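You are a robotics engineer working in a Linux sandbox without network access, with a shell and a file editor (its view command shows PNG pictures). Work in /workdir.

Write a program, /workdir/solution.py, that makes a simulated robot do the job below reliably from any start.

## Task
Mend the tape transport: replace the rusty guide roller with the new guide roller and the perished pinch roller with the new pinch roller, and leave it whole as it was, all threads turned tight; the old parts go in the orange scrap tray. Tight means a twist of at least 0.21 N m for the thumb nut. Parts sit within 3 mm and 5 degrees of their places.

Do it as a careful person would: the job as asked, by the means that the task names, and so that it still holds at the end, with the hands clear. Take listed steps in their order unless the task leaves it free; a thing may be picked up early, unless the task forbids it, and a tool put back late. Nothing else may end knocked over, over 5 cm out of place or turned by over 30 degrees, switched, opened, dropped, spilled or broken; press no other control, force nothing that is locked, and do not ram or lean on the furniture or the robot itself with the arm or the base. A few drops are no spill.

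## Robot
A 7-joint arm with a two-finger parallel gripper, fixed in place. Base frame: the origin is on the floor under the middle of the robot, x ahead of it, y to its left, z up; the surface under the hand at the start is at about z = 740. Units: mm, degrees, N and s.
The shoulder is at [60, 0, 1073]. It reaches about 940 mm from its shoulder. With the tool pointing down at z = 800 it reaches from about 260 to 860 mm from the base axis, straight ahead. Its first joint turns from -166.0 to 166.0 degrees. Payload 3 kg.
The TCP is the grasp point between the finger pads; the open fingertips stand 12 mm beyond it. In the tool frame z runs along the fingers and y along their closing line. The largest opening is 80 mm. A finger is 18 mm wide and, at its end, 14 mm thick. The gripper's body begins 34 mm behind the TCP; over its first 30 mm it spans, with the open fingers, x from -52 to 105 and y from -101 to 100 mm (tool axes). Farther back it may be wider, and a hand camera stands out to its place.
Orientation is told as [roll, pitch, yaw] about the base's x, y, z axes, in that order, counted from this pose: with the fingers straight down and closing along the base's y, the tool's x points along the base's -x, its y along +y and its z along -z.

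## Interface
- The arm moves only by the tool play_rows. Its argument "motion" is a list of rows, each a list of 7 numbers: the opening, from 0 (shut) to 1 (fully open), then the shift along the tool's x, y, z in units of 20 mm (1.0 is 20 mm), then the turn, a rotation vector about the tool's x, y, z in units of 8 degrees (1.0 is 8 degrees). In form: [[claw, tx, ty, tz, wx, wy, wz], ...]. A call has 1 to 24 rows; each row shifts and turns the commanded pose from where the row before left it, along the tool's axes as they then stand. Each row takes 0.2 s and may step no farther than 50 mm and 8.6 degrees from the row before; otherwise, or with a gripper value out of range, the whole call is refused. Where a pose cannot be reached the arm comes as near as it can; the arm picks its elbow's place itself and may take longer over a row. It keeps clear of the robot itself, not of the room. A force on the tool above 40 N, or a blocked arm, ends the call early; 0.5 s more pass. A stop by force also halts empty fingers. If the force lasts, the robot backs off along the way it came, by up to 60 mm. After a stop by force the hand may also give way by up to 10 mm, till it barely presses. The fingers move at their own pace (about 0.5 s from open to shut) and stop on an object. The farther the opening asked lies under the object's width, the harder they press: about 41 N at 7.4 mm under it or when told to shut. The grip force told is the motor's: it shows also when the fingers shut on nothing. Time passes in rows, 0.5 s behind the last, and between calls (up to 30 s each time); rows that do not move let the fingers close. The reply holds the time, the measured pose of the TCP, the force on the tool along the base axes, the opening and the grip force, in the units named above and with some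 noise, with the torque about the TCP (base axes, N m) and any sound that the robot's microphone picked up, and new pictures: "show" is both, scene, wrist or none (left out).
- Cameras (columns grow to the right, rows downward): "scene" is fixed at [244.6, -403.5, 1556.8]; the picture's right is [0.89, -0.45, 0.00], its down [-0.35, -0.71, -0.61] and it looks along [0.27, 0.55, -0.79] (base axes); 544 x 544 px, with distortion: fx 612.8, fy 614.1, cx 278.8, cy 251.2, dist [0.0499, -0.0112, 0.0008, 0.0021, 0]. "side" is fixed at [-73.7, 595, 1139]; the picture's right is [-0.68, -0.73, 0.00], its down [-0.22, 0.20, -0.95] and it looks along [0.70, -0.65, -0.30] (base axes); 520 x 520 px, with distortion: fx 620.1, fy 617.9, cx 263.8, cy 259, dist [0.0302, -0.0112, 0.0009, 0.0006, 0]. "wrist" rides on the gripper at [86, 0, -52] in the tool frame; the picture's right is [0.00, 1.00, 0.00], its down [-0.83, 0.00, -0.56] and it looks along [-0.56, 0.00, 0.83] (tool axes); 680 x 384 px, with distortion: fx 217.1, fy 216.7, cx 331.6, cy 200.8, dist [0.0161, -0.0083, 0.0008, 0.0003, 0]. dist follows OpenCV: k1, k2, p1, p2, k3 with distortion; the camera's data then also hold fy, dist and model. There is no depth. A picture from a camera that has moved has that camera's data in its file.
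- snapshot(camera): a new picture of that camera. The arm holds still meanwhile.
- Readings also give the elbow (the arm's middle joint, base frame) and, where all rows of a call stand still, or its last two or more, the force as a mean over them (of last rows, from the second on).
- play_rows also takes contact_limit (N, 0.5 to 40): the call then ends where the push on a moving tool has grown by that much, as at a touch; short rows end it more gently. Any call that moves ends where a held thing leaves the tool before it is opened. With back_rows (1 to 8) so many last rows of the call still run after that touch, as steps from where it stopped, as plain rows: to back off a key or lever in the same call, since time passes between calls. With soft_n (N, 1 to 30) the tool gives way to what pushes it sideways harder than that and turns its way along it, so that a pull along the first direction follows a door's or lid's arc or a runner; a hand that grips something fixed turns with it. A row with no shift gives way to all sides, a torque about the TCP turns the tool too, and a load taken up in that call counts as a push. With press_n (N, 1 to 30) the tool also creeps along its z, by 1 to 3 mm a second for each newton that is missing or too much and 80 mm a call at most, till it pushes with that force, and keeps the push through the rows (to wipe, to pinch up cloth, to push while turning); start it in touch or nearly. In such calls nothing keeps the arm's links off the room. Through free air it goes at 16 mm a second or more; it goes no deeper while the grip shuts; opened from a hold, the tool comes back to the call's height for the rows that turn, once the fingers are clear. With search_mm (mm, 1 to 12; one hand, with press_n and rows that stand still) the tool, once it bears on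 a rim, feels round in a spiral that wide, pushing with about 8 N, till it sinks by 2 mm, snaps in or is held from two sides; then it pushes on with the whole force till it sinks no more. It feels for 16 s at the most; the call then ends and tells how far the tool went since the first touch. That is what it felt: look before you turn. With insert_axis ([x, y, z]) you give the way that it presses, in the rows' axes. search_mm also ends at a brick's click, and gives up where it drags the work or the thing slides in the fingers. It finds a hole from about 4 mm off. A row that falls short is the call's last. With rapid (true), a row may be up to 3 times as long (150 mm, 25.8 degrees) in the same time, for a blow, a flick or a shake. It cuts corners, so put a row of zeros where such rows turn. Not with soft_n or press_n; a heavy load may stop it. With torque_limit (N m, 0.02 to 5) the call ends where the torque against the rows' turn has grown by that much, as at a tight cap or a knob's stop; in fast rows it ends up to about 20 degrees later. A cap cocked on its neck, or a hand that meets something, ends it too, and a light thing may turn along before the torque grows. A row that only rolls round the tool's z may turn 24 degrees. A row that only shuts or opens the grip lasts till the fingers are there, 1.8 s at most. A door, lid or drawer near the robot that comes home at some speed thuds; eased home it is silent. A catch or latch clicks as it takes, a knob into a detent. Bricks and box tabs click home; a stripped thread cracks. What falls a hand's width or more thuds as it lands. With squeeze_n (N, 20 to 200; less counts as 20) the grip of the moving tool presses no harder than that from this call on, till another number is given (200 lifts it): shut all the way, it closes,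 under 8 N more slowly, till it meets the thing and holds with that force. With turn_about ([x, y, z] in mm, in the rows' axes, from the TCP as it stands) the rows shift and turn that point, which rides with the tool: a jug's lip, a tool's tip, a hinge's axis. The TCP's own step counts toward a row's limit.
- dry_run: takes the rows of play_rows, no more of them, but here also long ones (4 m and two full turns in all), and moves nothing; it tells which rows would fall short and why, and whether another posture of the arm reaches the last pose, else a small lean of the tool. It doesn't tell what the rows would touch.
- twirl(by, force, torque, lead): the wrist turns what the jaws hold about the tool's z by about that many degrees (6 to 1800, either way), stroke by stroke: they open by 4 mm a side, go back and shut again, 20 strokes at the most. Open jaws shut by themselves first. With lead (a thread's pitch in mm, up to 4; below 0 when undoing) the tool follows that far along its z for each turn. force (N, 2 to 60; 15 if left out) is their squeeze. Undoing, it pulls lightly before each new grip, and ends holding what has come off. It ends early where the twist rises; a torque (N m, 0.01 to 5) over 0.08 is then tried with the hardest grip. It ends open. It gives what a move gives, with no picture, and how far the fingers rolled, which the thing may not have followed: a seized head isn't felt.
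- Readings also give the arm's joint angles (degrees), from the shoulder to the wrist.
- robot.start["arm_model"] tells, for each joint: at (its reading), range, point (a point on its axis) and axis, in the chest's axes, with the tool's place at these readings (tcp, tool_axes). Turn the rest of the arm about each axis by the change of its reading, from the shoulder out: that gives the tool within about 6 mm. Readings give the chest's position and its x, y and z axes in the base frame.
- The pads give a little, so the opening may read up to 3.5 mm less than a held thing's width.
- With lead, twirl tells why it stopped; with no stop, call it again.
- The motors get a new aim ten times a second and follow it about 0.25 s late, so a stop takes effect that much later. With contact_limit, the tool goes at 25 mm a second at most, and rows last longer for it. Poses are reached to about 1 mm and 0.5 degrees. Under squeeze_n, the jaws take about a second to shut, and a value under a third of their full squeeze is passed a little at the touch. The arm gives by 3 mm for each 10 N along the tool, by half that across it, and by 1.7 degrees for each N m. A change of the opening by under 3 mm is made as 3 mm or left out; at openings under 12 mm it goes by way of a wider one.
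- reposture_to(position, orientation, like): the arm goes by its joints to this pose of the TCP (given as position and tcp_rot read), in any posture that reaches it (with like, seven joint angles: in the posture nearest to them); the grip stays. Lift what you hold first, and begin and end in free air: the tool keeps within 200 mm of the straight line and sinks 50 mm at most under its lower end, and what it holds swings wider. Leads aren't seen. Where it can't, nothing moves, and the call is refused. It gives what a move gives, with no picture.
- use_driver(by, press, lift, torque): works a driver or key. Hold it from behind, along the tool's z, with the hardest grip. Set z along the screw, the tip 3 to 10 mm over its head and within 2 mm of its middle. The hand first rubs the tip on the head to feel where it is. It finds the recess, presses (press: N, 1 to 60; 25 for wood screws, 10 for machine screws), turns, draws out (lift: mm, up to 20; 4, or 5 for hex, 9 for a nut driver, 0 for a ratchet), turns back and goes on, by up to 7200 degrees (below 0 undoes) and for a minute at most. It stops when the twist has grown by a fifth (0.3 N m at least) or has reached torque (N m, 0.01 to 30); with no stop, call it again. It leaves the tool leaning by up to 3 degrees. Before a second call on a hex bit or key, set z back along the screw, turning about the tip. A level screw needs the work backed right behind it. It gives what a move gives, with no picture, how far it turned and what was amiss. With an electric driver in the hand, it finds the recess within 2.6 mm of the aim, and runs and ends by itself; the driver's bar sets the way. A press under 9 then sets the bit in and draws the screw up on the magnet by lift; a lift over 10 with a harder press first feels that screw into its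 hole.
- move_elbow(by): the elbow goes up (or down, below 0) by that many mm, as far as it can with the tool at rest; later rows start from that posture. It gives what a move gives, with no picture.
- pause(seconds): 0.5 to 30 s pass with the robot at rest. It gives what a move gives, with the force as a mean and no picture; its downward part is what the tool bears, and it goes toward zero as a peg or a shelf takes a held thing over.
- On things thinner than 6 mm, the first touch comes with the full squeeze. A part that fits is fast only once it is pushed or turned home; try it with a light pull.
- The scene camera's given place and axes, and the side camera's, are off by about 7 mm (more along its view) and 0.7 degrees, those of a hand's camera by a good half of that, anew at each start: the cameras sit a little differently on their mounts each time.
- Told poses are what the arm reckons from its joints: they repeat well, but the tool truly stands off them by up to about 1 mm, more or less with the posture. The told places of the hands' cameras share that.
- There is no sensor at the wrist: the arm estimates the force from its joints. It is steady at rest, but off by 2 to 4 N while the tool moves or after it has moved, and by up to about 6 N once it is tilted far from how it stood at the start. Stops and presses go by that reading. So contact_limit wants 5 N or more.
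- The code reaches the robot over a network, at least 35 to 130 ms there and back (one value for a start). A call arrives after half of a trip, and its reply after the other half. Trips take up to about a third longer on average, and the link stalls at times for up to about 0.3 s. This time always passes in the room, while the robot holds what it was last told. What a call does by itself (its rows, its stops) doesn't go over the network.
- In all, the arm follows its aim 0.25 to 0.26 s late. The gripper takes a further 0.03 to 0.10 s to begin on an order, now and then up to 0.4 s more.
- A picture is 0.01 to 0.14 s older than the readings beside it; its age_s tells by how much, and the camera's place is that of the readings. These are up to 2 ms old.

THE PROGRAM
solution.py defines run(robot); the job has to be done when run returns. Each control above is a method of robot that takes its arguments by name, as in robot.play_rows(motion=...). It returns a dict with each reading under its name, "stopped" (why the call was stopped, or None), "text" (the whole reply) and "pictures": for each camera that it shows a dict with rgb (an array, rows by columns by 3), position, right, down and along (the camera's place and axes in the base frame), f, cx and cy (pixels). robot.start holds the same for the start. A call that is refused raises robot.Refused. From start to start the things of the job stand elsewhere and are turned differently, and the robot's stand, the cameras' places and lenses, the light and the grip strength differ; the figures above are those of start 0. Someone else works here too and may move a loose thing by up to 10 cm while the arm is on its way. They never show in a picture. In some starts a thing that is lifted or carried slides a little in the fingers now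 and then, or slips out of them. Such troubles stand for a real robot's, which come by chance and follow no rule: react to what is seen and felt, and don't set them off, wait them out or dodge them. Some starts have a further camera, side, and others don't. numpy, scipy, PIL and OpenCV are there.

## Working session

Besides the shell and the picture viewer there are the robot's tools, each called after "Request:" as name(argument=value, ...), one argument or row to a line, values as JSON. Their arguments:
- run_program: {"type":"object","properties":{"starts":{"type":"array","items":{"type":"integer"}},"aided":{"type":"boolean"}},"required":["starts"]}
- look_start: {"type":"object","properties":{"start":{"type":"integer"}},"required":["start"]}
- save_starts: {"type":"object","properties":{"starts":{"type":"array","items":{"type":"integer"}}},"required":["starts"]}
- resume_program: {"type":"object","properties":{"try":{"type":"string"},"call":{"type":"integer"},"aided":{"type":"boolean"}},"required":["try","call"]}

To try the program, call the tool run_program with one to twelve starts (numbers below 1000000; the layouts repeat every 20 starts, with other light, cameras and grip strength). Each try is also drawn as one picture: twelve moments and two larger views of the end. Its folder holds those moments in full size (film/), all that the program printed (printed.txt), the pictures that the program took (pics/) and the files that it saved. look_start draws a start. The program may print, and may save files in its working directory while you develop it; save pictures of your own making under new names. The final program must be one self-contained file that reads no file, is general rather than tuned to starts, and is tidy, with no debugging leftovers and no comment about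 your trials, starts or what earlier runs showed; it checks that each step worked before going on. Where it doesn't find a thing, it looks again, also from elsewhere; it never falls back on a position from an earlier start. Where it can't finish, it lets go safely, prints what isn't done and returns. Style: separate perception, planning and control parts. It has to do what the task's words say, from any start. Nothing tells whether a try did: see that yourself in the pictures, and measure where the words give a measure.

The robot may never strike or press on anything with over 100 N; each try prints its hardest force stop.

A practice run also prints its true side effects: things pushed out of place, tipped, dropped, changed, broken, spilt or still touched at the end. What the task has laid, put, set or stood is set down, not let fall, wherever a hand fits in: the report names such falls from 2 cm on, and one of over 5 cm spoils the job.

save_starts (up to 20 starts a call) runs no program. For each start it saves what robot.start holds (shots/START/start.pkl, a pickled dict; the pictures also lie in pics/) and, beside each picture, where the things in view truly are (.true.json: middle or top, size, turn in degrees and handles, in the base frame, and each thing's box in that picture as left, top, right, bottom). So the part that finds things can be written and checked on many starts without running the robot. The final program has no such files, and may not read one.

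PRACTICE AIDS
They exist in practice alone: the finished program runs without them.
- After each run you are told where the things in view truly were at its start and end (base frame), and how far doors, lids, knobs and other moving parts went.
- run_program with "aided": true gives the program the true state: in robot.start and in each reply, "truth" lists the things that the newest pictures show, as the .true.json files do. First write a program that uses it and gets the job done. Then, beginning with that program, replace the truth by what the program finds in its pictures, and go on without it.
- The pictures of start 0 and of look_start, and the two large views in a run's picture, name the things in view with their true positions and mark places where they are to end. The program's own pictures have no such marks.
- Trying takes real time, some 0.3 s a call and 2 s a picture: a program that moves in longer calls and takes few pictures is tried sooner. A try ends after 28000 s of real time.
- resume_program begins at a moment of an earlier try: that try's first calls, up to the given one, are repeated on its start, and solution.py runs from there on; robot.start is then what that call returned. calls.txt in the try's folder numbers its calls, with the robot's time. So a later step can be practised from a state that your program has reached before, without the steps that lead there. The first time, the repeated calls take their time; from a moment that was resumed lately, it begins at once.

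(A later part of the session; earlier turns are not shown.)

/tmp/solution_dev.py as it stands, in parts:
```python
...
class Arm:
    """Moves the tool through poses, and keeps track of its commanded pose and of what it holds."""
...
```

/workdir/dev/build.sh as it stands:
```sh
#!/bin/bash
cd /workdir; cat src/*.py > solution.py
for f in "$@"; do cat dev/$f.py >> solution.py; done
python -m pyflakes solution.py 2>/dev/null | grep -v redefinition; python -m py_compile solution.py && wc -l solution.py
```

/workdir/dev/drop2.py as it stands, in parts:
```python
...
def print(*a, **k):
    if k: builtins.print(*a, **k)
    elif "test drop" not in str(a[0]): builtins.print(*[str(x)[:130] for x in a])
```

```bash
cd /workdir && cat > dev/replay.py <<'E'

def run(robot):
    np.set_printoptions(precision=2,suppress=True,linewidth=200)
    arm=Arm(robot)
    def show(k):
        r=arm.reply; print(k,r['time_s'],r['position'],r['tcp_rot'],'F',r['ft_force'],'T',r['torque'],r['grip_width'],r['stopped'],r.get('stops so far'))
    show('start'); print(robot.start['text'][:500])
E
dev/build.sh replay; grep -n "yaw\|STROKE\|TIGHT\|NUT_RISE" src/60_plan.py src/30_models.py | head -20; grep -A45 "== tighten" runs/040_start1008/log.txt | cut -c1-200
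```

```text
2152 solution.py
src/60_plan.py:7:YAW_WINDOW = (-100.0, 190.0)    # the hand's yaws, counted from its bearing, that the wrist takes freely
src/60_plan.py:13:STROKE_START, STROKE = -80.0, 240.0     # the yaw from which the nut is undone, and by how much at a time
src/60_plan.py:14:STROKE_LEAD = PITCH * STROKE / 360
src/60_plan.py:57:def wound_yaw(tool):
src/60_plan.py:58:    """The tool's yaw, counted the way that the wrist is wound."""
src/60_plan.py:60:    return middle + wrap(yaw_of(tool) - middle)
src/60_plan.py:63:def yaw_cost(tool, present):
src/60_plan.py:65:    yaw = wound_yaw(tool)
src/60_plan.py:66:    within = YAW_WINDOW[0] <= yaw - bearing(tool[:3, 3]) <= YAW_WINDOW[1]
src/60_plan.py:67:    return 0.04 * abs(yaw - wound_yaw(present)) if within else np.inf
src/60_plan.py:91:        lean = turn_vector(about_z(-yaw_of(tool)) @ tool[:3, :3] @ TOOL_DOWN)
src/60_plan.py:92:        return np.r_[np.hypot(*tool[:2, 3]), bearing(tool[:3, 3]), tool[2, 3], wound_yaw(tool), lean]
src/60_plan.py:97:    return [frame(radius * heading(way) + height * UP, about_z(yaw) @ turn(lean) @ TOOL_DOWN)
src/60_plan.py:98:            for radius, way, height, yaw, *lean in rows]
src/60_plan.py:111:def viewpoint(point, height, yaw):
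src/60_plan.py:112:    """A tool pose above a point, drawn into the arm's reach; the yaw is counted from its bearing."""
src/60_plan.py:114:    return tool_pose(reach * heading(bearing(point)) + (point[2] + height) * UP, bearing(point) + yaw)
src/60_plan.py:117:def looking_yaws(present):
src/60_plan.py:118:    """The hand's present yaw, counted from its bearing, and one that looks from another side."""
src/60_plan.py:119:    yaw = float(np.clip(wound_yaw(present) - bearing(present[:3, 3]), *YAW_WINDOW))
[290   501s cpu  84] == tighten
[291   502s cpu  84]     play 2 torq [390.1 528.9 823. ] [  0.1   0.1 165.9] F [-1.  -0.8 -0.8] Tz -0.05 w 37.5 J [ 19  44  42 108 -41  45 -82]  
[292   503s cpu  84]     play 2 [389.6 529.3 822.5] [  0.1   0.1 161.1] F [-0.5 -0.7  0.7] Tz 0.02 w 37.5 J [ 19  43  41 108 -40  44 -78]  
[293   504s cpu  84]     play 2 [389.9 529.1 822.5] [  0.1   0.1 156.3] F [-0.3  1.6 -0.7] Tz 0.04 w 37.5 J [ 20  43  40 108 -39  44 -74]  
[294   505s cpu  84]     play 2 [390.  529.2 822.7] [  0.1   0.  151.2] F [ 0.3 -1.1 -0.2] Tz 0.1 w 37.5 J [ 21  42  40 108 -38  44 -69]  
[295   506s cpu  84]     play 2 [390.1 529.2 822.6] [  0.1   0.  146.2] F [-0.1 -1.4 -0.3] Tz -0.04 w 37.5 J [ 22  42  39 108 -38  43 -65]  
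[296   507s cpu  84]     play 2 [389.9 529.4 822.6] [  0.1   0.  141.5] F [-0.4 -0.7 -0.8] Tz 0.02 w 37.5 J [ 22  42  38 108 -37  43 -60]  
[297   508s cpu  84]     play 1 [389.7 528.9 822.5] [  0.2   0.  141.4] F [-1.2 -3.   0.8] Tz 0.06 w 27.0 J [ 22  42  38 108 -37  43 -60]  
[298   509s cpu  84]     play 2 [389.7 528.8 822.5] [  0.   -0.1 136.2] F [-0.7 -2.   0.9] Tz -0.01 w 26.7 J [ 23  41  37 109 -36  42 -56]  
[299   510s cpu  84]     play 2 [389.4 529.1 822.5] [  0.1   0.  131.8] F [-1.2 -3.7  1.2] Tz 0.31 w 26.5 J [ 24  41  36 109 -35  42 -52]  
[300   511s cpu  84]     play 2 [389.2 529.3 822.5] [  0.1   0.  127.2] F [-2.4 -0.3  2. ] Tz 0.49 w 26.5 J [ 24  40  36 109 -34  42 -48]  
[301   512s cpu  84]     play 2 [389.7 528.6 822.4] [  0.1  -0.1 121.8] F [ 2.5 -1.8  1.6] Tz 0.28 w 27.0 J [ 25  40  34 109 -33  42 -43]  
[302   513s cpu  84]     play 2 [389.2 529.5 822.4] [  0.2   0.  117. ] F [-3.  -3.7  0.3] Tz 0.3 w 27.0 J [ 26  40  34 109 -32  41 -38]  
[303   514s cpu  84]     play 2 [389.5 528.8 822.4] [  0.3   0.  111.5] F [ 0.4 -2.3 -1.8] Tz 0.0 w 27.0 J [ 27  39  33 109 -31  41 -34]  
[304   515s cpu  84]     play 2 [389.1 529.5 822.2] [  0.    0.1 106.4] F [-2.5  0.3  0.5] Tz 0.04 w 26.7 J [ 28  39  32 109 -30  41 -29]  
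[305   516s cpu  84]     play 2 [389.5 528.7 822.2] [  0.1   0.1 101.3] F [-1.1 -2.7  1.1] Tz 0.06 w 26.5 J [ 28  38  31 109 -30  40 -24]  
[306   517s cpu  84]     play 2 [389.3 529.4 822.3] [ 0.1  0.1 97. ] F [-2.5  0.5 -1.6] Tz 0.49 w 26.5 J [ 29  38  30 109 -29  40 -21]  
[307   518s cpu  84]     play 2 [389.3 528.9 822.2] [ 0.1  0.1 92. ] F [-1.1 -1.  -0.7] Tz 0.21 w 26.7 J [ 30  38  29 109 -28  40 -16]  
[308   519s cpu  84]     play 2 [389.3 529.7 822.2] [ 0.1  0.1 86.6] F [-0.1  0.8 -0.1] Tz 0.3 w 27.0 J [ 31  38  28 109 -27  40 -11]  
[309   520s cpu  84]     play 2 [389.3 529.  822.2] [ 0.2  0.1 81.4] F [-1.3 -0.3 -1.8] Tz 0.0 w 27.0 J [ 32  37  27 110 -26  39  -7]  
[310   521s cpu  84]     play 1 [389.7 528.9 822.4] [ 0.2  0.1 81.4] F [-0.8  0.6 -1.7] Tz -0.04 w 38.1 J [ 32  37  27 109 -26  40  -7]  
[310   521s cpu  84]   tightened True -0.8
[311   522s cpu  84]     play 6 cont [389.8 529.1 850.6] [ 0.2  0.1 81.4] F [-0.8 -0.7 -0.9] Tz -0.05 w 38.1 J [ 31  34  29 110 -24  42  -8]  
[311   522s cpu  84] == inspect thumb nut
[312   524s cpu  84]     play 1 [389.8 529.3 850.5] [ 0.2  0.1 81.4] F [-0.8 -0.7 -1. ] Tz -0.05 w 79.9 J [ 31  34  29 110 -24  42  -8]  
[313   525s cpu  84]     play 4 [389.9 529.4 879.6] [ 0.2  0.1 81.4] F [ 1.3 -1.5 -1.8] Tz -0.07 w 79.9 J [ 29  31  30 110 -22  45  -9]  
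[314   526s cpu  84]     play 1 [389.2 529.7 879.2] [ 0.2  0.1 80.9] F [ 1.4 -1.2 -1.8] Tz -0.14 w 79.9 J [ 30  31  30 110 -22  45  -9]  
[315   526s cpu  84]   look 47
[315   526s cpu  85]   see plate 0.76 [412.7 553.4 762.6] tilt 0 yaw -44.3 err [ -0.3  -0.6 -14.4] true tilt 0 yaw -44.0 
[315   526s cpu  85]   see thumb nut 0.65 [389. 529. 815.] tilt 0 yaw -44.3 err [-0.  0.  1.] true tilt 0 yaw 144.0 
[315   526s cpu  85] == carry_out make sure that the rusty guide roller is in the tray
[315   526s cpu  85] == inspect rusty guide roller
[316   530s cpu  85]     play 15 [589.2 390.8 820.6] [ 0.1 -0.1 60.7] F [-2.1 -1.8 -0.9] Tz 0.24 w 79.9 J [ 17  41  22 101 -21  42 -11]  
[317   531s cpu  85]     play 1 [588.9 390.2 822. ] [ 0.  -0.1 60.7] F [-1.6 -1.5 -1.3] Tz 0.09 w 79.9 J [ 16  41  22 102 -21  42 -11]  
[318   531s cpu  85]   look 48
[318   531s cpu  85]   see scrap tray 0.74 [616.5 365.5 740.6] tilt 0 yaw 138.1 err [-0.5 -0.5 -3.4] true tilt None yaw -42.0 
[318   531s cpu  85]   see perished pinch roller 0.59 [625.7 357.3 756.2] tilt 0 yaw -44.6 err [0.7 0.3 0.2] true tilt 0 yaw -45.0 
[318   531s cpu  85]   see rusty guide roller 0.53 [589.8 389.9 756.2] tilt 0 yaw -49.0 err [-0.2 -0.1  0.2] true tilt 0 yaw -50.0 
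[318   531s cpu  85] == carry_out make sure that the perished pinch roller is in the tray
[318   531s cpu  85] == inspect perished pinch roller
[319   533s cpu  85]     play 5 [625.7 357.  821.5] [ 0.1 -0.1 56.6] F [-0.3 -1.2 -1.9] Tz -0.1 w 79.9 J [ 14  42  20  98 -20  43 -12]  
[320   533s cpu  85]   look 49
[320   533s cpu  86]   see scrap tray 0.72 [616.3 365.4 740.8] tilt 0 yaw 138.1 err [-0.7 -0.6 -3.2] true tilt None yaw -42.0 
[320   533s cpu  86]   see rusty guide roller 0.55 [589.5 390.3 756.2] tilt 0 yaw -49.2 err [-0.5  0.3  0.2] true tilt 0 yaw -50.0 
[320   533s cpu  86]   see perished pinch roller 0.56 [625.2 357.6 756.2] tilt 0 yaw -44.6 err [0.2 0.6 0.2] true tilt 0 yaw -45.0 
[320   533s cpu  86] == stand_clear
```

Request:
resume_program(
  try="037_start1008",
  call=318,
)

```text
start 1008: the program ran to its end; ended at 527 s after 0 calls; force stops 1, the hardest at 40 N; side effects: tt nut is still touched; picture: runs/042_start1008/film.png
truly, at the start (base frame, mm): guide roller middle [237.0, 741.0, 761.0], turned -45.0 degrees; pinch roller middle [252.0, 675.0, 761.0], turned -179.0 degrees; roller bridge middle [390.0, 531.0, 803.0], turned -45.0 degrees; thumb nut middle [390.0, 531.0, 814.0], turned -45.0 degrees; rusty guide roller middle [357.0, 564.0, 786.0], turned -45.0 degrees; perished pinch roller middle [422.0, 499.0, 786.0], turned -45.0 degrees; orange scrap tray top [617.0, 365.0, 744.0], turned -42.0 degrees
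truly, at the end (base frame, mm): guide roller middle [357.0, 560.0, 786.0], turned -54.0 degrees; pinch roller middle [423.0, 496.0, 786.0], turned 151.0 degrees; roller bridge middle [390.0, 529.0, 803.0], turned -44.0 degrees; thumb nut middle [390.0, 528.0, 814.0], turned 143.0 degrees; rusty guide roller middle [640.0, 345.0, 756.0], turned -50.0 degrees; perished pinch roller middle [608.0, 374.0, 756.0], turned -44.0 degrees; tape transport plate middle [413.0, 553.0, 777.0], turned -44.0 degrees; roller board middle [254.0, 710.0, 750.0], turned -45.0 degrees; scrap tray middle [617.0, 366.0, 755.0], turned -42.0 degrees; tape transport leaflet middle [611.0, 753.0, 873.0], turned -45.0 degrees; modular synthesiser middle [302.0, 766.0, 501.0], turned -45.0 degrees
start 526.9 [389.6, 527.8, 823.2] [0.0, 0.2, 75.4] F [-1.1, -4.2, 0.2] T [-0.05, -0.08, 0.17] 26.7 None 1, the hardest at 40 N
time_s: 526.9
position: [389.6, 527.8, 823.2]
tcp_rot: [0.0, 0.2, 75.4]
ft_force: [-1.1, -4.2, 0.2]
torque: [-0.05, -0.08, 0.17]
grip_width: 26.7
grip_force: 41.2
joint angles: [35.1, 36.1, 23.6, 109.9, -22.3, 38.6, -3.0]
elbow: [243.1, 168.9, 1284.1]
joints allow a turn about the tool's z of: [170.0, -230.0]
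chest position: [0.0, -0.1, 1072.9]
chest axes: [[1.0, 0.0, 0.0001], [0.0, 1.0, 0.0001], [-0.0001, -0.0001, 1.0]]
stops so far: 1, the hardest at 40 N
```

Request:
resume_program(
  try="037_start1008",
  call=254,
)

```text
start 1008: the program ran to its end; ended at 433 s after 0 calls; force stops 1, the hardest at 40 N; side effects: tt nut is still touched; picture: runs/043_start1008/film.png
truly, at the start (base frame, mm): guide roller middle [237.0, 741.0, 761.0], turned -45.0 degrees; pinch roller middle [252.0, 675.0, 761.0], turned -179.0 degrees; roller bridge middle [390.0, 531.0, 803.0], turned -45.0 degrees; thumb nut middle [390.0, 531.0, 814.0], turned -45.0 degrees; rusty guide roller middle [357.0, 564.0, 786.0], turned -45.0 degrees; perished pinch roller middle [422.0, 499.0, 786.0], turned -45.0 degrees; orange scrap tray top [617.0, 365.0, 744.0], turned -42.0 degrees
truly, at the end (base frame, mm): guide roller middle [357.0, 563.0, 786.0], turned -55.0 degrees; pinch roller middle [422.0, 498.0, 786.0], turned 151.0 degrees; roller bridge middle [389.0, 531.0, 803.0], turned -45.0 degrees; thumb nut middle [389.0, 530.0, 819.0], turned -62.0 degrees; rusty guide roller middle [640.0, 345.0, 756.0], turned -50.0 degrees; perished pinch roller middle [608.0, 374.0, 756.0], turned -44.0 degrees; tape transport plate middle [413.0, 554.0, 777.0], turned -45.0 degrees; roller board middle [254.0, 710.0, 750.0], turned -45.0 degrees; scrap tray middle [617.0, 366.0, 755.0], turned -42.0 degrees; tape transport leaflet middle [611.0, 753.0, 873.0], turned -45.0 degrees; modular synthesiser middle [302.0, 766.0, 501.0], turned -45.0 degrees
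start 432.6 [390.0, 529.9, 828.2] [-0.1, -0.1, -26.4] F [0.4, 0.4, -0.4] T [-0.24, 0.22, 0.02] 27.0 None 1, the hardest at 40 N
time_s: 432.6
position: [390.0, 529.9, 828.2]
tcp_rot: [-0.1, -0.1, -26.4]
ft_force: [0.4, 0.4, -0.4]
torque: [-0.24, 0.22, 0.02]
grip_width: 27.0
grip_force: 41.2
joint angles: [52.4, 33.0, 5.8, 110.4, -5.5, 36.9, 88.1]
elbow: [200.1, 195.9, 1293.1]
joints allow a turn about the tool's z of: [70.0, -330.0]
chest position: [0.1, -0.0, 1072.9]
chest axes: [[1.0, 0.0, 0.0], [0.0, 1.0, 0.0], [0.0, 0.0, 1.0]]
stops so far: 1, the hardest at 40 N
```

```bash
cd /workdir && awk '{d=$2-p; p=$2; printf "%s%s:%.1f ",$1,substr($4,1,1),d}' runs/037_start1008/calls.txt | cut -c1-2900; echo; grep -B12 -A16 "== screw_down" runs/040_start1008/log.txt | cut -c1-200
```

```text
1p:16.0 2p:0.9 3p:0.8 4s:0.1 5p:10.1 6s:0.0 7p:3.4 8s:0.1 9p:3.3 10s:0.1 11p:3.0 12s:0.0 13p:5.2 14s:0.0 15p:4.6 16s:0.1 17p:4.8 18s:0.1 19p:33.1 20p:0.8 21s:0.0 22p:1.6 23p:1.4 24p:1.7 25p:1.2 26p:1.5 27p:1.0 28p:2.8 29p:0.9 30p:2.8 31p:0.9 32p:2.8 33p:0.9 34p:2.8 35p:1.0 36p:2.9 37p:1.0 38p:2.8 39p:0.7 40p:1.0 41p:2.7 42p:0.8 43p:2.8 44p:0.7 45p:0.8 46p:0.9 47p:2.9 48p:1.0 49p:3.1 50p:0.8 51p:0.9 52p:2.8 53p:0.9 54p:2.9 55p:1.0 56p:2.8 57p:0.9 58p:2.8 59p:0.7 60p:1.0 61p:2.8 62p:0.9 63p:2.8 64p:0.9 65p:2.9 66p:1.0 67p:2.7 68p:0.8 69p:0.9 70p:2.8 71p:1.4 72p:2.7 73p:0.8 74p:0.8 75p:0.9 76p:2.8 77p:1.1 78p:1.2 79s:0.1 80p:4.4 81s:0.1 82p:1.6 83p:0.8 84p:2.1 85p:1.4 86p:0.8 87p:1.9 88p:1.0 89p:1.4 90s:0.0 91p:4.6 92s:0.0 93p:1.6 94p:1.3 95p:0.8 96p:1.9 97p:1.2 98p:1.0 99p:1.1 100p:1.8 101s:0.1 102p:3.9 103s:0.1 104p:1.7 105p:2.1 106p:1.4 107p:0.9 108p:1.9 109p:1.2 110p:1.4 111s:0.0 112p:2.9 113s:0.0 114p:1.5 115p:1.2 116p:2.5 117p:1.2 118p:1.0 119p:1.1 120p:2.6 121s:0.0 122p:4.9 123p:0.7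 124s:0.1 125p:2.5 126s:0.0 127p:2.5 128s:0.0 129p:2.4 130s:0.1 131p:1.7 132p:2.0 133p:1.3 134p:0.8 135p:2.2 136p:0.9 137p:1.4 138s:0.0 139p:5.9 140p:1.7 141p:0.8 142s:0.0 143d:0.8 144p:1.4 145s:0.0 146d:0.8 147p:0.9 148p:1.4 149p:2.2 150p:1.1 151p:1.0 152p:1.1 153p:1.8 154s:0.1 155p:3.7 156s:0.1 157p:1.5 158s:0.1 159p:1.3 160s:0.0 161p:4.3 162p:1.0 163p:2.1 164p:1.0 165p:1.2 166s:0.0 167p:2.5 168s:0.0 169p:1.5 170p:1.1 171p:2.8 172p:1.2 173p:1.4 174p:1.2 175p:2.4 176s:0.0 177p:7.1 178p:0.7 179p:0.8 180s:0.1 181p:5.1 182p:2.2 183p:1.3 184p:1.0 185p:2.2 186p:0.9 187p:1.4 188s:0.0 189p:6.0 190p:1.0 191p:0.7 192p:0.8 193s:0.1 194p:1.6 195s:0.1 196p:1.4 197p:1.4 198p:2.3 199p:1.2 200p:0.9 201p:1.2 202p:1.6 203s:0.0 204p:4.3 205s:0.0 206p:1.5 207s:0.1 208p:1.3 209s:0.1 210p:2.2 211p:4.1 212p:0.9 213p:2.6 214p:0.9 215p:1.2 216s:0.0 217p:3.1 218s:0.1 219p:1.4 220p:1.4 221p:2.1 222p:1.2 223p:0.9 224p:1.2 225p:1.7 226s:0.1 227p:3.4 228s:0.0 229p:1.6 230s:0.0 231p:1.4 232s:0.1 233p:2.7 234p:1.0 235p:1.9 236p:1.4 237p:1.3 238s:0.1 239p:3.1 240s:0.1 241p:1.9 242p:1.3 243p:2.0 244p:1.1 245p:1.0 246p:1.1 247p:1.8 248s:0.1 249p:4.5 250s:0.1 251p:1.5 252s:0.0 253p:2.3 254p:4.2 255p:0.9 256p:2.8 257p:0.7 258p:1.0 259p:2.8 260p:1.8 261p:2.7 262p:0.8 263p:1.3 264p:2.8 265p:0.9 266p:2.8 267p:0.8 268p:0.9 269p:2.8 270p:0.9 271p:2.8 272p:1.0 273p:2.7 274p:1.0 275p:3.6 276p:0.8 277p:0.9 278p:2.9 279p:1.2 280p:2.7 281p:1.2 282p:3.5 283p:1.0 284p:2.8 285p:0.7 286p:0.8 287p:0.9 288p:2.8 289p:1.0 290p:2.7 291p:1.0 292p:2.7 293p:1.0 294p:2.8 295p:0.9 296p:0.9 297p:1.1 298p:0.9 299p:1.0 300p:0.9 301p:1.0 302p:0.9 303p:1.0 304p:1.0 305p:0.9 306p:1.0 307p:0.9 308p:1.0 309p:1.0 310p:0.9 311p:1.0 312p:1.1 313p:0.9 314p:1.0 315p:1.0 316p:0.9 317p:1.0 318p:0.9 319p:0.8 320p:1.8 321p:0.9 322p:1.4 323p:0.8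 324s:0.0 325p:1.5 326p:1.4 327p:1.7 328p:1.2 329p:1.5 330p:1.0 331p:2.7 332p:0.8 333p:2.8 334p:0.9

[243   423s cpu  83]     play 2 [388.2 529.7 838.5] [  -0.2    0.  -146.8] F [ 1.1 -0.3  0.8] Tz 0.13 w 27.0 J [  12   46   50  108  -46   49 -127]  
[244   423s cpu  83]   look 45
[244   423s cpu  83]   held thumb nut 0.77 [ 0.3 -0.1  9.2] skew 0.6 moved [-0.2 -0.   0.1 -0.1 -0.3 -0. ] err [-0.7 -0.8  0.5] true tilt 0 yaw 179.0
[244   423s cpu  84]   see plate 0.86 [413.1 554.2 762.4] tilt 0 yaw -44.7 err [  0.1   0.2 -14.6] true tilt 0 yaw -45.0 
[245   425s cpu  84]     play 1 [389.3 529.2 838.5] [  -0.2    0.  -146.3] F [ 2.5 -0.3  0.7] Tz -0.02 w 27.0 J [  12   46   50  108  -47   49 -127]  
[246   425s cpu  84]   look 46
[246   425s cpu  84]   held thumb nut 0.79 [ 0.3 -0.1  9.2] skew 0.6 moved [-0.1 -0.   0.1  0.1 -0.  -0. ] err [-0.8 -0.3  0.5] true tilt 0 yaw 179.0
[246   425s cpu  84]   see plate 0.86 [412.8 554.3 762.5] tilt 0 yaw -44.7 err [ -0.2   0.3 -14.5] true tilt 0 yaw -45.0 
[246   425s cpu  84]   rise thumb nut 14.4
[247   427s cpu  84]     play 5 cont [388.9 529.5 829.3] [  -0.2    0.  -146.3] F [ 0.4 -0.7  1.5] Tz 0.1 w 26.7 J [  13   47   49  108  -47   48 -127] STOP stopped in row 5: the force on the tool cha
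[247   427s cpu  84]   rise thumb nut 5.2
[247   427s cpu  84]   rise thumb nut 5.2
[247   427s cpu  84] == screw_down
[248   430s cpu  84]     play 11 torq [389.9 529.6 828.7] [  0.1  -0.1 -26.5] F [ 0.1 -0.3 -1.7] Tz 0.09 w 26.7 J [ 52  33   6 110  -6  37  88]  
[249   431s cpu  84]     play 1 [389.3 529.5 828.7] [  0.1  -0.1 -26.5] F [-0.3 -1.3 -1.6] Tz 0.05 w 37.8 J [ 52  33   6 111  -6  37  88]  
[250   433s cpu  84]     play 11 torq [389.9 528.9 828.1] [   0.     0.  -146.1] F [-1.2 -0.4 -1.7] Tz 0.06 w 37.8 J [  13   47   48  108  -47   48 -127]  
[251   434s cpu  84]     play 1 [389.4 529.7 828.1] [   0.     0.  -146.5] F [-1.7  0.1 -0.9] Tz 0.04 w 26.7 J [  14   47   48  108  -47   48 -127]  
[252   437s cpu  84]     play 11 torq [389.5 529.5 827.7] [  0.    0.1 -26.6] F [-0.5 -0.4 -1.3] Tz -0.09 w 26.7 J [ 51  33   7 110  -6  37  89]  
[253   438s cpu  84]     play 1 [389.5 529.5 827.6] [  0.    0.2 -26.6] F [-0.6 -0.3 -1.7] Tz -0.08 w 37.8 J [ 51  33   7 110  -6  37  88]  
[254   441s cpu  84]     play 11 torq [389.4 529.6 827.6] [  -0.1   -0.2 -146. ] F [ 1.5 -1.9 -2.3] Tz -0.06 w 37.8 J [  13   47   49  107  -47   49 -127]  
[255   442s cpu  84]     play 1 [389.5 529.6 827.4] [  -0.1   -0.3 -146.3] F [ 1.  -1.  -1.7] Tz 0.04 w 26.7 J [  13   47   49  107  -47   49 -127]  
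[256   445s cpu  84]     play 11 torq [389.1 529.4 826.8] [  0.    0.1 -26.7] F [-0.8 -1.3  4.4] Tz 0.02 w 26.7 J [ 52  33   6 110  -5  37  88]  
[257   446s cpu  84]     play 1 [389.6 529.1 825.5] [ -0.1   0.  -26.4] F [0.8 1.3 0.3] Tz 0.17 w 37.8 J [ 52  33   6 111  -5  37  88]  
[258   449s cpu  84]     play 11 torq [389.5 529.2 825.9] [   0.     0.  -146.1] F [ 0.5  0.  -1.2] Tz 0.02 w 37.8 J [  14   47   48  108  -47   48 -127]  
[259   450s cpu  84]     play 1 [388.7 529.3 827.2] [   0.     0.  -146.7] F [ 0.7  0.3 -2.1] Tz 0.06 w 37.8 J [  14   47   48  108  -47   48 -126]  
[260   451s cpu  84]     play 1 [388.7 529.2 827.1] [   0.     0.  -146.7] F [ 0.8 -0.3 -2.2] Tz 0.06 w 26.7 J [  14   47   48  108  -47   48 -126]  
[261   454s cpu  84]     play 11 torq [390.1 529.3 826.5] [  0.1  -0.1 -26.8] F [4.  0.3 1.3] Tz -0.05 w 26.7 J [ 52  33   6 111  -6  36  89]  
[262   455s cpu  84]     play 1 [389.  529.7 825.4] [  0.   -0.2 -26.8] F [ 2.  -0.4 -1. ] Tz 0.11 w 37.5 J [ 52  33   6 111  -6  36  89]  
[263   457s cpu  84]     play 11 torq [389.5 528.9 825.3] [   0.    -0.1 -145.9] F [-0.7 -0.1  1.1] Tz -0.02 w 37.5 J [  13   47   49  108  -48   48 -127]  
```

```bash
cd /workdir && sed -i "s/; print(robot.start\['text'\]\[:500\])//" dev/replay.py && dev/build.sh replay
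```

```text
2152 solution.py
```

Request:
resume_program(
  try="037_start1008",
  call=79,
)

```text
start 1008: the program ran to its end; ended at 182 s after 0 calls; force stops 0; side effects: tt nut is still touched; picture: runs/044_start1008/film.png
truly, at the start (base frame, mm): guide roller middle [237.0, 741.0, 761.0], turned -45.0 degrees; pinch roller middle [252.0, 675.0, 761.0], turned -179.0 degrees; roller bridge middle [390.0, 531.0, 803.0], turned -45.0 degrees; thumb nut middle [390.0, 531.0, 814.0], turned -45.0 degrees; rusty guide roller middle [357.0, 564.0, 786.0], turned -45.0 degrees; perished pinch roller middle [422.0, 499.0, 786.0], turned -45.0 degrees; orange scrap tray top [617.0, 365.0, 744.0], turned -42.0 degrees
truly, at the end (base frame, mm): guide roller middle [237.0, 741.0, 761.0], turned -45.0 degrees; pinch roller middle [252.0, 675.0, 761.0], turned -179.0 degrees; roller bridge middle [389.0, 530.0, 803.0], turned -45.0 degrees; thumb nut middle [389.0, 530.0, 838.0], turned 79.0 degrees; rusty guide roller middle [357.0, 563.0, 786.0], turned -45.0 degrees; perished pinch roller middle [422.0, 498.0, 786.0], turned -45.0 degrees; tape transport plate middle [413.0, 554.0, 777.0], turned -45.0 degrees; roller board middle [254.0, 710.0, 750.0], turned -45.0 degrees; scrap tray middle [617.0, 365.0, 755.0], turned -42.0 degrees; tape transport leaflet middle [611.0, 753.0, 873.0], turned -45.0 degrees; modular synthesiser middle [302.0, 766.0, 501.0], turned -45.0 degrees
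start 181.7 [389.1, 530.5, 845.9] [0.2, 0.5, -146.4] F [0.4, -1.7, -1.2] T [0.1, -0.01, 0.09] 26.5 None None
```

Request:
resume_program(
  try="037_start1008",
  call=210,
)

```text
start 1008: the program ran to its end; ended at 369 s after 0 calls; force stops 1, the hardest at 40 N; side effects: tt pinch is still touched; picture: runs/045_start1008/film.png
truly, at the start (base frame, mm): guide roller middle [237.0, 741.0, 761.0], turned -45.0 degrees; pinch roller middle [252.0, 675.0, 761.0], turned -179.0 degrees; roller bridge middle [390.0, 531.0, 803.0], turned -45.0 degrees; thumb nut middle [390.0, 531.0, 814.0], turned -45.0 degrees; rusty guide roller middle [357.0, 564.0, 786.0], turned -45.0 degrees; perished pinch roller middle [422.0, 499.0, 786.0], turned -45.0 degrees; orange scrap tray top [617.0, 365.0, 744.0], turned -42.0 degrees
truly, at the end (base frame, mm): guide roller middle [357.0, 563.0, 786.0], turned -55.0 degrees; pinch roller middle [422.0, 498.0, 818.0], turned 151.0 degrees; roller bridge middle [276.0, 460.0, 744.0], turned -45.0 degrees; thumb nut middle [383.0, 396.0, 747.0], turned 76.0 degrees; rusty guide roller middle [640.0, 345.0, 756.0], turned -50.0 degrees; perished pinch roller middle [608.0, 374.0, 756.0], turned -44.0 degrees; tape transport plate middle [413.0, 555.0, 777.0], turned -45.0 degrees; scrap tray middle [617.0, 366.0, 755.0], turned -42.0 degrees; roller board middle [254.0, 710.0, 750.0], turned -45.0 degrees; tape transport leaflet middle [611.0, 753.0, 873.0], turned -45.0 degrees; red patch lead middle [823.0, 349.0, 743.0]; modular synthesiser middle [302.0, 766.0, 501.0], turned -45.0 degrees
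start 368.7 [421.6, 497.8, 822.6] [-0.2, 0.1, -169.9] F [-0.6, -1.9, 1.2] T [-0.06, 0.19, 0.11] 38.9 stopped in row 5: the force on the tool changed by as much as was asked; the commanded pose now lies on the row's line, as far along as the tool got 1, the hardest at 40 N
```

Request:
resume_program(
  try="037_start1008",
  call=168,
)

```text
start 1008: the program ran to its end; ended at 305 s after 0 calls; force stops 1, the hardest at 40 N; side effects: none; picture: runs/046_start1008/film.png
truly, at the start (base frame, mm): guide roller middle [237.0, 741.0, 761.0], turned -45.0 degrees; pinch roller middle [252.0, 675.0, 761.0], turned -179.0 degrees; roller bridge middle [390.0, 531.0, 803.0], turned -45.0 degrees; thumb nut middle [390.0, 531.0, 814.0], turned -45.0 degrees; rusty guide roller middle [357.0, 564.0, 786.0], turned -45.0 degrees; perished pinch roller middle [422.0, 499.0, 786.0], turned -45.0 degrees; orange scrap tray top [617.0, 365.0, 744.0], turned -42.0 degrees
truly, at the end (base frame, mm): guide roller middle [357.0, 563.0, 786.0], turned -55.0 degrees; pinch roller middle [252.0, 675.0, 761.0], turned -179.0 degrees; roller bridge middle [276.0, 460.0, 744.0], turned -45.0 degrees; thumb nut middle [383.0, 396.0, 747.0], turned 76.0 degrees; rusty guide roller middle [640.0, 345.0, 756.0], turned -50.0 degrees; perished pinch roller middle [422.0, 498.0, 786.0], turned -45.0 degrees; tape transport plate middle [413.0, 555.0, 777.0], turned -45.0 degrees; scrap tray middle [617.0, 365.0, 755.0], turned -42.0 degrees; roller board middle [254.0, 710.0, 750.0], turned -45.0 degrees; tape transport leaflet middle [611.0, 753.0, 873.0], turned -45.0 degrees; red patch lead middle [823.0, 349.0, 743.0]
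start 304.5 [420.8, 497.1, 851.2] [0.3, 0.0, 179.9] F [-0.7, 1.1, -1.5] T [-0.39, 0.15, 0.11] 79.7 None 1, the hardest at 40 N
```

Request:
resume_program(
  try="037_start1008",
  call=138,
)

```text
start 1008: the program ran to its end; ended at 265 s after 0 calls; force stops 1, the hardest at 40 N; side effects: none; picture: runs/047_start1008/film.png
truly, at the start (base frame, mm): guide roller middle [237.0, 741.0, 761.0], turned -45.0 degrees; pinch roller middle [252.0, 675.0, 761.0], turned -179.0 degrees; roller bridge middle [390.0, 531.0, 803.0], turned -45.0 degrees; thumb nut middle [390.0, 531.0, 814.0], turned -45.0 degrees; rusty guide roller middle [357.0, 564.0, 786.0], turned -45.0 degrees; perished pinch roller middle [422.0, 499.0, 786.0], turned -45.0 degrees; orange scrap tray top [617.0, 365.0, 744.0], turned -42.0 degrees
truly, at the end (base frame, mm): guide roller middle [237.0, 741.0, 761.0], turned -45.0 degrees; pinch roller middle [252.0, 675.0, 761.0], turned -179.0 degrees; roller bridge middle [276.0, 460.0, 744.0], turned -45.0 degrees; thumb nut middle [383.0, 396.0, 747.0], turned 76.0 degrees; rusty guide roller middle [640.0, 345.0, 756.0], turned -50.0 degrees; perished pinch roller middle [422.0, 498.0, 786.0], turned -45.0 degrees; orange scrap tray top [617.0, 365.0, 744.0], turned -42.0 degrees; scrap tray middle [617.0, 365.0, 755.0], turned -42.0 degrees; red patch lead middle [823.0, 349.0, 743.0]; red patch plug middle [890.0, 445.0, 747.0], turned -45.0 degrees; red patch plug middle [919.0, 416.0, 747.0], turned -45.0 degrees; blue patch plug middle [940.0, 395.0, 747.0], turned -45.0 degrees; tape transport plate middle [413.0, 555.0, 777.0], turned -45.0 degrees; blue patch plug middle [968.0, 367.0,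 747.0], turned -45.0 degrees; tape transport leaflet middle [611.0, 753.0, 873.0], turned -45.0 degrees
start 264.7 [639.0, 346.1, 821.2] [0.1, -0.1, 135.4] F [1.0, 0.1, -0.8] T [-0.24, 0.15, 0.05] 79.7 None 1, the hardest at 40 N
```

Request:
resume_program(
  try="037_start1008",
  call=111,
)

```text
start 1008: the program ran to its end; ended at 227 s after 0 calls; force stops 1, the hardest at 40 N; side effects: none; picture: runs/048_start1008/film.png
truly, at the start (base frame, mm): guide roller middle [237.0, 741.0, 761.0], turned -45.0 degrees; pinch roller middle [252.0, 675.0, 761.0], turned -179.0 degrees; roller bridge middle [390.0, 531.0, 803.0], turned -45.0 degrees; thumb nut middle [390.0, 531.0, 814.0], turned -45.0 degrees; rusty guide roller middle [357.0, 564.0, 786.0], turned -45.0 degrees; perished pinch roller middle [422.0, 499.0, 786.0], turned -45.0 degrees; orange scrap tray top [617.0, 365.0, 744.0], turned -42.0 degrees
truly, at the end (base frame, mm): guide roller middle [237.0, 741.0, 761.0], turned -45.0 degrees; pinch roller middle [252.0, 675.0, 761.0], turned -179.0 degrees; roller bridge middle [276.0, 460.0, 744.0], turned -45.0 degrees; thumb nut middle [383.0, 396.0, 747.0], turned 76.0 degrees; rusty guide roller middle [357.0, 563.0, 786.0], turned -45.0 degrees; perished pinch roller middle [422.0, 498.0, 786.0], turned -45.0 degrees; tape transport plate middle [413.0, 554.0, 777.0], turned -45.0 degrees; roller board middle [254.0, 710.0, 750.0], turned -45.0 degrees; scrap tray middle [617.0, 365.0, 755.0], turned -42.0 degrees; tape transport leaflet middle [611.0, 753.0, 873.0], turned -45.0 degrees; modular synthesiser middle [302.0, 766.0, 501.0], turned -45.0 degrees
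start 227.2 [275.5, 459.6, 808.6] [0.1, -0.1, 135.3] F [1.0, -1.6, -0.6] T [0.07, 0.27, 0.02] 79.9 None 1, the hardest at 40 N
```

```bash
cd /workdir && cat src/60_plan.py
```

```text
# ======================================================================================
# Planning
# ======================================================================================

YAW_WINDOW = (-100.0, 190.0)    # the hand's yaws, counted from its bearing, that the wrist takes freely
NEAREST, FARTHEST = 362.0, 760.0    # the radii between which the upright hand moves freely
TRAVEL_GAP = 14.0               # how far the hand and its load pass from other things
TRAVEL_HEIGHT = 34.0            # and how far above the table
FINGER_PLAY = 10.0              # how much wider than a part the fingers open
MOST_SKEW = 9.0                 # a part that sits more askew in the fingers is taken afresh
STROKE_START, STROKE = -80.0, 240.0     # the yaw from which the nut is undone, and by how much at a time
STROKE_LEAD = PITCH * STROKE / 360
LONGEST_DRAG = 24.0             # farther than this a roller on its rim would roll out from under the fingers
ATTEMPTS = 10


class Obstacles:
    """The things of a scene, other than the one that is handled, as a cloud of points."""

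    def __init__(self, scene, handled=None):
        self.table, self.blocked = scene.table, scene.blocked
        self.points = np.concatenate([place(pose, shape.hull) for shape, pose in scene.poses.items()
                                      if shape is not handled])

    def gap(self, shape, pose, most=20.0):
        """The distance from a shape to the nearest thing, the table apart."""
        local = place(inverse(pose), self.points)
        low, high = shape.bounds
        near = local[((local > low - most) & (local < high + most)).all(1)]
        return float(shape.distance(near).min(initial=most))

    def crowding(self, tool, opening):
        """A cost for how tightly the hand is hemmed in, or was stopped before; infinite where it doesn't fit."""
        stopped = sum(max(1 - flat_distance(tool[:3, 3], other[:3, 3]) / 45, 0)
                      * (40 + 25 * (tool[:3, 1] @ other[:3, 1]) ** 2 + 10 * (tool[:3, 1] @ other[:3, 1]))
                      for other in self.blocked)
        if hand_shape(opening).underside(tool) > self.table + 0.9:
            for margin, cost in ((9, 0.0), (6, 8.0), (4, 25.0), (2, 70.0)):
                if self.gap(hand_shape(opening, margin), tool, 2.0) > 0.7:
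                    return cost + stopped
        return np.inf

    def lowest_clear(self, tool, loads, height):
        """The least height, from the given one up, at which the tool's loads may travel."""
        def raised_to(z):
            return [(shape, raised(tool, z - tool[2, 3]) @ offset) for shape, offset in loads]

        lowest = min(shape.underside(pose) for shape, pose in raised_to(height))
        height += max(0.0, self.table + TRAVEL_HEIGHT - lowest)
        while min(self.gap(shape, pose) for shape, pose in raised_to(height)) < TRAVEL_GAP:
            height += 4.0
        return height


def wound_yaw(tool):
    """The tool's yaw, counted the way that the wrist is wound."""
    middle = bearing(tool[:3, 3]) + np.mean(YAW_WINDOW)
    return middle + wrap(yaw_of(tool) - middle)


def yaw_cost(tool, present):
    """A cost for the wrist's turn to a pose; infinite outside its window."""
    yaw = wound_yaw(tool)
    within = YAW_WINDOW[0] <= yaw - bearing(tool[:3, 3]) <= YAW_WINDOW[1]
    return 0.04 * abs(yaw - wound_yaw(present)) if within else np.inf


def cheapest(options, extra_cost, usable):
    """The best of some (cost, tool pose) options that is usable, with an extra cost added to each."""
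    waiting = sorted((option for option in options if np.isfinite(option[0])), key=lambda option: -option[0])
    priced, refusals = [], 0
    while (waiting or priced) and refusals < 100:
        if priced and (not waiting or priced[-1][0] <= waiting[-1][0]):
            tool = priced.pop()[1]
            if usable(tool):
                return tool
            refusals += 1
        else:
            cost, tool = waiting.pop()
            cost += extra_cost(tool)
            if np.isfinite(cost):
                priced = sorted(priced + [(cost, tool)], key=lambda option: -option[0])
    return None


def sweep(start, goal, step):
    """Poses from start to goal, both included, that arc round the robot and wind the wrist the way that it can go."""
    def numbers(tool):
        lean = turn_vector(about_z(-yaw_of(tool)) @ tool[:3, :3] @ TOOL_DOWN)
        return np.r_[np.hypot(*tool[:2, 3]), bearing(tool[:3, 3]), tool[2, 3], wound_yaw(tool), lean]

    first, last = numbers(start), numbers(goal)
    length, angle = np.linalg.norm(goal[:3, 3] - start[:3, 3]), np.linalg.norm((last - first)[3:])
    rows = np.linspace(first, last, int(np.ceil(max(length / step, angle / 15, 1))) + 1)
    return [frame(radius * heading(way) + height * UP, about_z(yaw) @ turn(lean) @ TOOL_DOWN)
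            for radius, way, height, yaw, *lean in rows]


def plan_route(start, goal, loads, obstacles):
    """Corners of a way from start to goal: straight up, over whatever is between, and straight down."""
    poses = sweep(start, goal, 20.0)
    clear = [obstacles.lowest_clear(pose, loads, pose[2, 3]) for pose in poses]
    lifts = [height - pose[2, 3] for pose, height in zip(poses, clear)]
    needs = [height if lift > 0 else -np.inf for height, lift in zip(clear, lifts)]
    route = [raised(pose, max(clear[k], *needs[max(k - 1, 0):k + 2]) - pose[2, 3]) for k, pose in enumerate(poses)]
    return route + [goal]


def viewpoint(point, height, yaw):
    """A tool pose above a point, drawn into the arm's reach; the yaw is counted from its bearing."""
    reach = np.clip(np.hypot(*point[:2]), NEAREST, FARTHEST - 0.3 * height)
    return tool_pose(reach * heading(bearing(point)) + (point[2] + height) * UP, bearing(point) + yaw)


def looking_yaws(present):
    """The hand's present yaw, counted from its bearing, and one that looks from another side."""
    yaw = float(np.clip(wound_yaw(present) - bearing(present[:3, 3]), *YAW_WINDOW))
    return yaw, yaw + (90 if yaw < np.mean(YAW_WINDOW) else -90)


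def high_pose(tool):
    """A pose near the robot, on the tool's bearing, that has free air all round."""
    way = bearing(tool[:3, 3])
    return tool_pose(450 * heading(way) + (TABLE + 380) * UP, way)


def sweep_poses(start):
    """High poses from which the whole table can be searched."""
    height = max(start[2, 3], TABLE + 330)
    return [tool_pose(450 * heading(way) + height * UP, way) for way in (bearing(start[:3, 3]), 0, 45, 80, -45, -80)]


def search_poses(point, scene):
    """(middle, tool pose) pairs for a search that starts over a point and widens to the whole workplace."""
    point = np.array([*point[:2], scene.table])
    around = [place(scene.plate, [x, y, -PLATE_HEIGHT]) for x in (-330, -110, 110, 330) for y in (-120, 70)]
    around.sort(key=lambda middle: flat_distance(middle, point))
    stops = [(point, yaw) for yaw in (0, 90, 175, -90)] + [(middle, yaw) for yaw in (0, 120) for middle in around]
    return [(middle, viewpoint(middle, 150, yaw)) for middle, yaw in stops]


def opening_for(part):
    return part.width + FINGER_PLAY


def grasp_options(part, pose, present, pitches):
    """Tool poses that would take a part, with a cost for how badly it would then sit in the fingers."""
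    if part.round:
        axis = pose[:3, 2] if tilt_of(pose) > 5 else UP
        top = axis * np.sign(axis[2] + 1e-9)
        yaws = list(range(0, 360, 10)) + [bearing(axis), bearing(axis) + 180]
        points = [(0.0, pose[:3, 3] + part.grip_height * top)]
    else:
        axis = max((side * pose[:3, k] for k in (1, 2) for side in (-1, 1)), key=lambda one: one[2])
        axis = axis if angle_between(axis, UP) > 2.5 else UP
        yaws = [bearing(pose[:3, 0]), bearing(pose[:3, 0]) + 180]
        points = [(1.5 * abs(x), pose[:3, 3] + part.grip_height * axis + x * pose[:3, 0]) for x in range(-48, 49, 8)]
    for yaw in yaws:
        ahead, across, up = about_z(-yaw) @ axis
        roll, lean = abs(np.degrees(np.arcsin(across))), np.degrees(np.arctan2(ahead, up))
        if roll > (26 if part.round else 50):
            continue
        for pitch in {*pitches} | {np.clip(lean, -35, 35) * share for share in (1 / 3, 2 / 3, 1)}:
            skew = wrap(2 * (pitch - lean)) / 2 if part.reversible else wrap(pitch - lean)
            unrightable = min(abs(wrap(skew + turns - 22)) for turns in ((0, 180) if part.reversible else (0,))) - 30
            cost = (6 * roll + 0.5 * abs(pitch) + min(2 * abs(skew), 30) + 40 * (abs(skew) > MOST_SKEW - 2)
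                    + 2 * max(unrightable, 0))
            for offside, point in points:
                for lift in (0, 1, 2, 4, 6):
                    tool = tool_pose(point + lift * UP, yaw, pitch)
                    yield cost + offside + lift * 100 / part.height + yaw_cost(tool, present), tool


def plan_grasp(part, scene, present, usable):
    """A tool pose and an opening for taking a part; in a tight spot the hand slants more and opens less."""
    obstacles, pose = Obstacles(scene, part.shape), scene.poses[part.shape]
    on_edge = not part.round and abs(tilt_of(pose) - 90) < 15
    snug = (part.height + 2 if on_edge else part.width) + 4
    for opening, pitches in ((opening_for(part), (0, -8, -14)), (snug, range(-21, 43, 7))):
        options = grasp_options(part, pose, present, pitches)
        grasp = cheapest(options, partial(obstacles.crowding, opening=opening), usable)
        if grasp is not None:
            break
    return grasp, opening


def press_options(part, pose, scene, present):
    """Tool poses that have the shut fingertips on top of a part, with a cost for pressing aslant or off its middle."""
    top = np.array([*pose[:2, 3], place(pose, part.shape.hull)[:, 2].max()])
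    for x in (0,) if part.round else (0, -24, 24, -46, 46):
        for pitch, offside in ((0, 0), (0, -6), (0, 6), (-14, -9), (14, 9), (28, 9), (28, 3)):
            for yaw in bearing(scene.plate[:3, 0]) + np.arange(0, 360, 30):
                tool = tool_pose(top + x * heading(bearing(pose[:3, 0])), yaw, pitch) @ frame([offside, 0, -FINGERTIP])
                yield abs(x) + abs(pitch) + abs(offside) + yaw_cost(tool, present), tool


def ways_out(part, scene, table, obstacles, present):
    """Level shifts, the shortest first, that a part could be dragged by so that the hand would fit round it."""
    pose = scene.poses[part.shape]
    options = sorted(grasp_options(part, pose, present, (0,)), key=lambda option: option[0])[:200:2]

    def is_free(moved):
        middle = moved[:3, 3]
        return (scene.supports_near(middle, -3) == scene.supports_near(pose[:3, 3], -3)
                and (table.room([middle])[0] > 15 or scene.supports_near(middle, 40))
                and obstacles.gap(part.shape, raised(moved, 4.0), 2.0) > -1.5)

    ways = [heading(way) for way in bearing(pose[:3, 0]) + np.arange(0, 360, 15)]
    for length in range(6, 121, 6):
        ways = [way for way in ways if is_free(shifted(pose, length * way))]
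        for way in ways if length % 12 == 0 else ():
            if any(obstacles.crowding(shifted(tool, length * way), opening_for(part)) < 75 for _, tool in options):
                yield length * way


def plan_dragging(part, scene, table, present, usable):
    """For a part that the hand doesn't fit round: where to press on it, and a step toward more room."""
    obstacles = Obstacles(scene, part.shape)
    presses = [(cost + obstacles.crowding(tool, 0), tool)
               for cost, tool in press_options(part, scene.poses[part.shape], scene, present)]
    for way in ways_out(part, scene, table, obstacles, present):
        step = unit(way) * min(np.linalg.norm(way) + 4, LONGEST_DRAG)
        press = cheapest(presses, lambda tool: max(obstacles.crowding(shifted(tool, share * step), 0)
                                                   for share in (0.5, 1)), usable)
        if press is not None:
            return press, step
    return None, None


def skew_of(part, held):
    """By how much a held part's bore is off the tool's axis."""
    return angle_between(upright(part, held, -UP)[:3, 2], -UP)


def straightened(part, held):
    """A held part's pose without a skew too small to measure well; the mouth of its bore stays put."""
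    held = upright(part, held, -UP)
    if skew_of(part, held) > (2.0 if part.round else 0.8):
        return held
    mouth = frame([0, 0, -part.height / 2])
    return frame((held @ mouth)[:3, 3], turn_onto(held[:3, 2], -UP) @ held[:3, :3]) @ inverse(mouth)


def seating_pose(part, held, scene, yaw):
    """The tool pose, at about that yaw, that has the held part on its seat."""
    back = inverse(straightened(part, held))
    spin = wrap(yaw - yaw_of(scene.seat(part) @ back))
    return scene.seat(part) @ frame(rotation=about_z(spin if part.round else 180 * round(spin / 180))) @ back


def plan_seating(part, held, scene, present, usable, yaws):
    obstacles = Obstacles(scene, part.shape)
    tools = [seating_pose(part, held, scene, yaw) for yaw in yaws]
    return cheapest([(yaw_cost(tool, present), tool) for tool in tools],
                    lambda tool: obstacles.crowding(tool, opening_for(part)), usable)


def righting_lean(part, held):
    """The tool's lean, at yaw 0, in which a held part is best let go so as to come to rest upright."""
    def cost(lean):
        tool = frame(rotation=turn(lean) @ TOOL_DOWN)
        tilt = tilt_of(upright(part, tool @ held))
        drop = part.shape.underside(tool @ held) - hand_shape(opening_for(part), 2).underside(tool) + 1
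        return 3 * max(tilt - 25, 0) + 0.2 * tilt + 0.1 * np.abs(lean).sum() + max(drop, 0) + 1e3 * (drop > 17)

    leans = [(0, pitch, 0) for pitch in range(-18, 70, 3)] + [(roll, 0, 0) for roll in range(-42, 43, 6)]
    return turn(min(leans, key=cost))


def standing_pose(part, held, rotation, spot):
    """The tool pose that has the held part over a spot, as low as the part and the hand allow."""
    tool = frame(spot - rotation @ held[:3, 3], rotation)
    lowest = min(part.shape.underside(tool @ held), hand_shape(opening_for(part)).underside(tool) - 1.0)
    return raised(tool, spot[2] - lowest)


def plan_standing(part, held, lean, spots, scene, present, usable, spot_cost):
    """Where to stand a held part, among some (cost, spot) options."""
    obstacles = Obstacles(scene, part.shape)
    options = []
    for yaw in bearing(scene.plate[:3, 0]) + np.arange(0, 360, 15):
        tool = standing_pose(part, held, about_z(yaw) @ lean @ TOOL_DOWN, np.zeros(3))
        options += [(cost + yaw_cost(shifted(tool, spot), present), shifted(tool, spot)) for cost, spot in spots]

    def extra_cost(tool):
        pose = tool @ held
        cost = spot_cost(pose)
        if not np.isfinite(cost) or obstacles.gap(part.shape, raised(pose, 7.0), 8.0) < 4:
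            return np.inf
        return cost + obstacles.crowding(tool, opening_for(part))

    return cheapest(options, extra_cost, usable)


def plan_setting_aside(part, held, scene, table, present, usable):
    """Stand a part on bare table, away from the table's edges and from other things."""
    spots = [(0.15 * flat_distance(spot, present[:3, 3]), spot) for spot in table.spots(25 + part.width / 2)
             if NEAREST + 10 < np.hypot(*spot[:2]) < FARTHEST - 40]
    spots = sorted(spots, key=lambda option: option[0])[:250]

    others = np.array([pose[:3, 3] for pose in scene.poses.values()])

    def spot_cost(pose):
        room = table.room(place(pose, part.shape.hull[::5])).min()
        nearest = part.shape.distance(place(inverse(pose), others)).min()
        return 1.5 * max(45 - room, 0) + max(55 - nearest, 0) if room >= 20 else np.inf

    return plan_standing(part, held, righting_lean(part, held), spots, scene, present, usable, spot_cost)


def plan_scrapping(part, held, scene, present, usable):
    """Stand a roller toward one end of the tray, which leaves room for the other."""
    spots = [(2 * max(30 - abs(x), 0) + 0.3 * abs(y), place(scene.poses[TRAY], [x, y, TRAY_FLOOR]))
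             for x in range(-36, 37, 6) for y in range(-24, 25, 8)]
    others = [scene.poses[old.shape][:3, 3] for old in (OLD_GUIDE, OLD_PINCH)
              if old is not part and scene.is_scrapped(old)]

    def spot_cost(pose):
        return sum(2 * max(55 - flat_distance(pose[:3, 3], other), 0) for other in others)

    return plan_standing(part, held, np.eye(3), spots, scene, present, usable, spot_cost)
```

Request:
resume_program(
  try="037_start1008",
  call=85,
)

```text
start 1008: the program ran to its end; ended at 192 s after 0 calls; force stops 0; side effects: tt nut is still touched; picture: runs/049_start1008/film.png
truly, at the start (base frame, mm): guide roller middle [237.0, 741.0, 761.0], turned -45.0 degrees; pinch roller middle [252.0, 675.0, 761.0], turned -179.0 degrees; roller bridge middle [390.0, 531.0, 803.0], turned -45.0 degrees; thumb nut middle [390.0, 531.0, 814.0], turned -45.0 degrees; rusty guide roller middle [357.0, 564.0, 786.0], turned -45.0 degrees; perished pinch roller middle [422.0, 499.0, 786.0], turned -45.0 degrees; orange scrap tray top [617.0, 365.0, 744.0], turned -42.0 degrees
truly, at the end (base frame, mm): guide roller middle [237.0, 741.0, 761.0], turned -45.0 degrees; pinch roller middle [252.0, 675.0, 761.0], turned -179.0 degrees; roller bridge middle [389.0, 530.0, 803.0], turned -45.0 degrees; thumb nut middle [383.0, 396.0, 748.0], turned 76.0 degrees; rusty guide roller middle [357.0, 563.0, 786.0], turned -45.0 degrees; perished pinch roller middle [422.0, 498.0, 786.0], turned -45.0 degrees; orange scrap tray top [617.0, 365.0, 744.0], turned -42.0 degrees; tape transport plate middle [413.0, 554.0, 777.0], turned -45.0 degrees; scrap tray middle [617.0, 365.0, 755.0], turned -42.0 degrees;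 roller board middle [254.0, 710.0, 750.0], turned -45.0 degrees; tape transport leaflet middle [611.0, 753.0, 873.0], turned -45.0 degrees; red patch lead middle [823.0, 349.0, 743.0]
start 192.1 [383.2, 396.0, 755.9] [0.0, 0.4, -149.8] F [-0.2, 0.1, -0.1] T [-0.22, 0.03, 0.11] 26.5 stopped in row 4: the force on the tool changed by as much as was asked; the commanded pose now lies on the row's line, as far along as the tool got None
```

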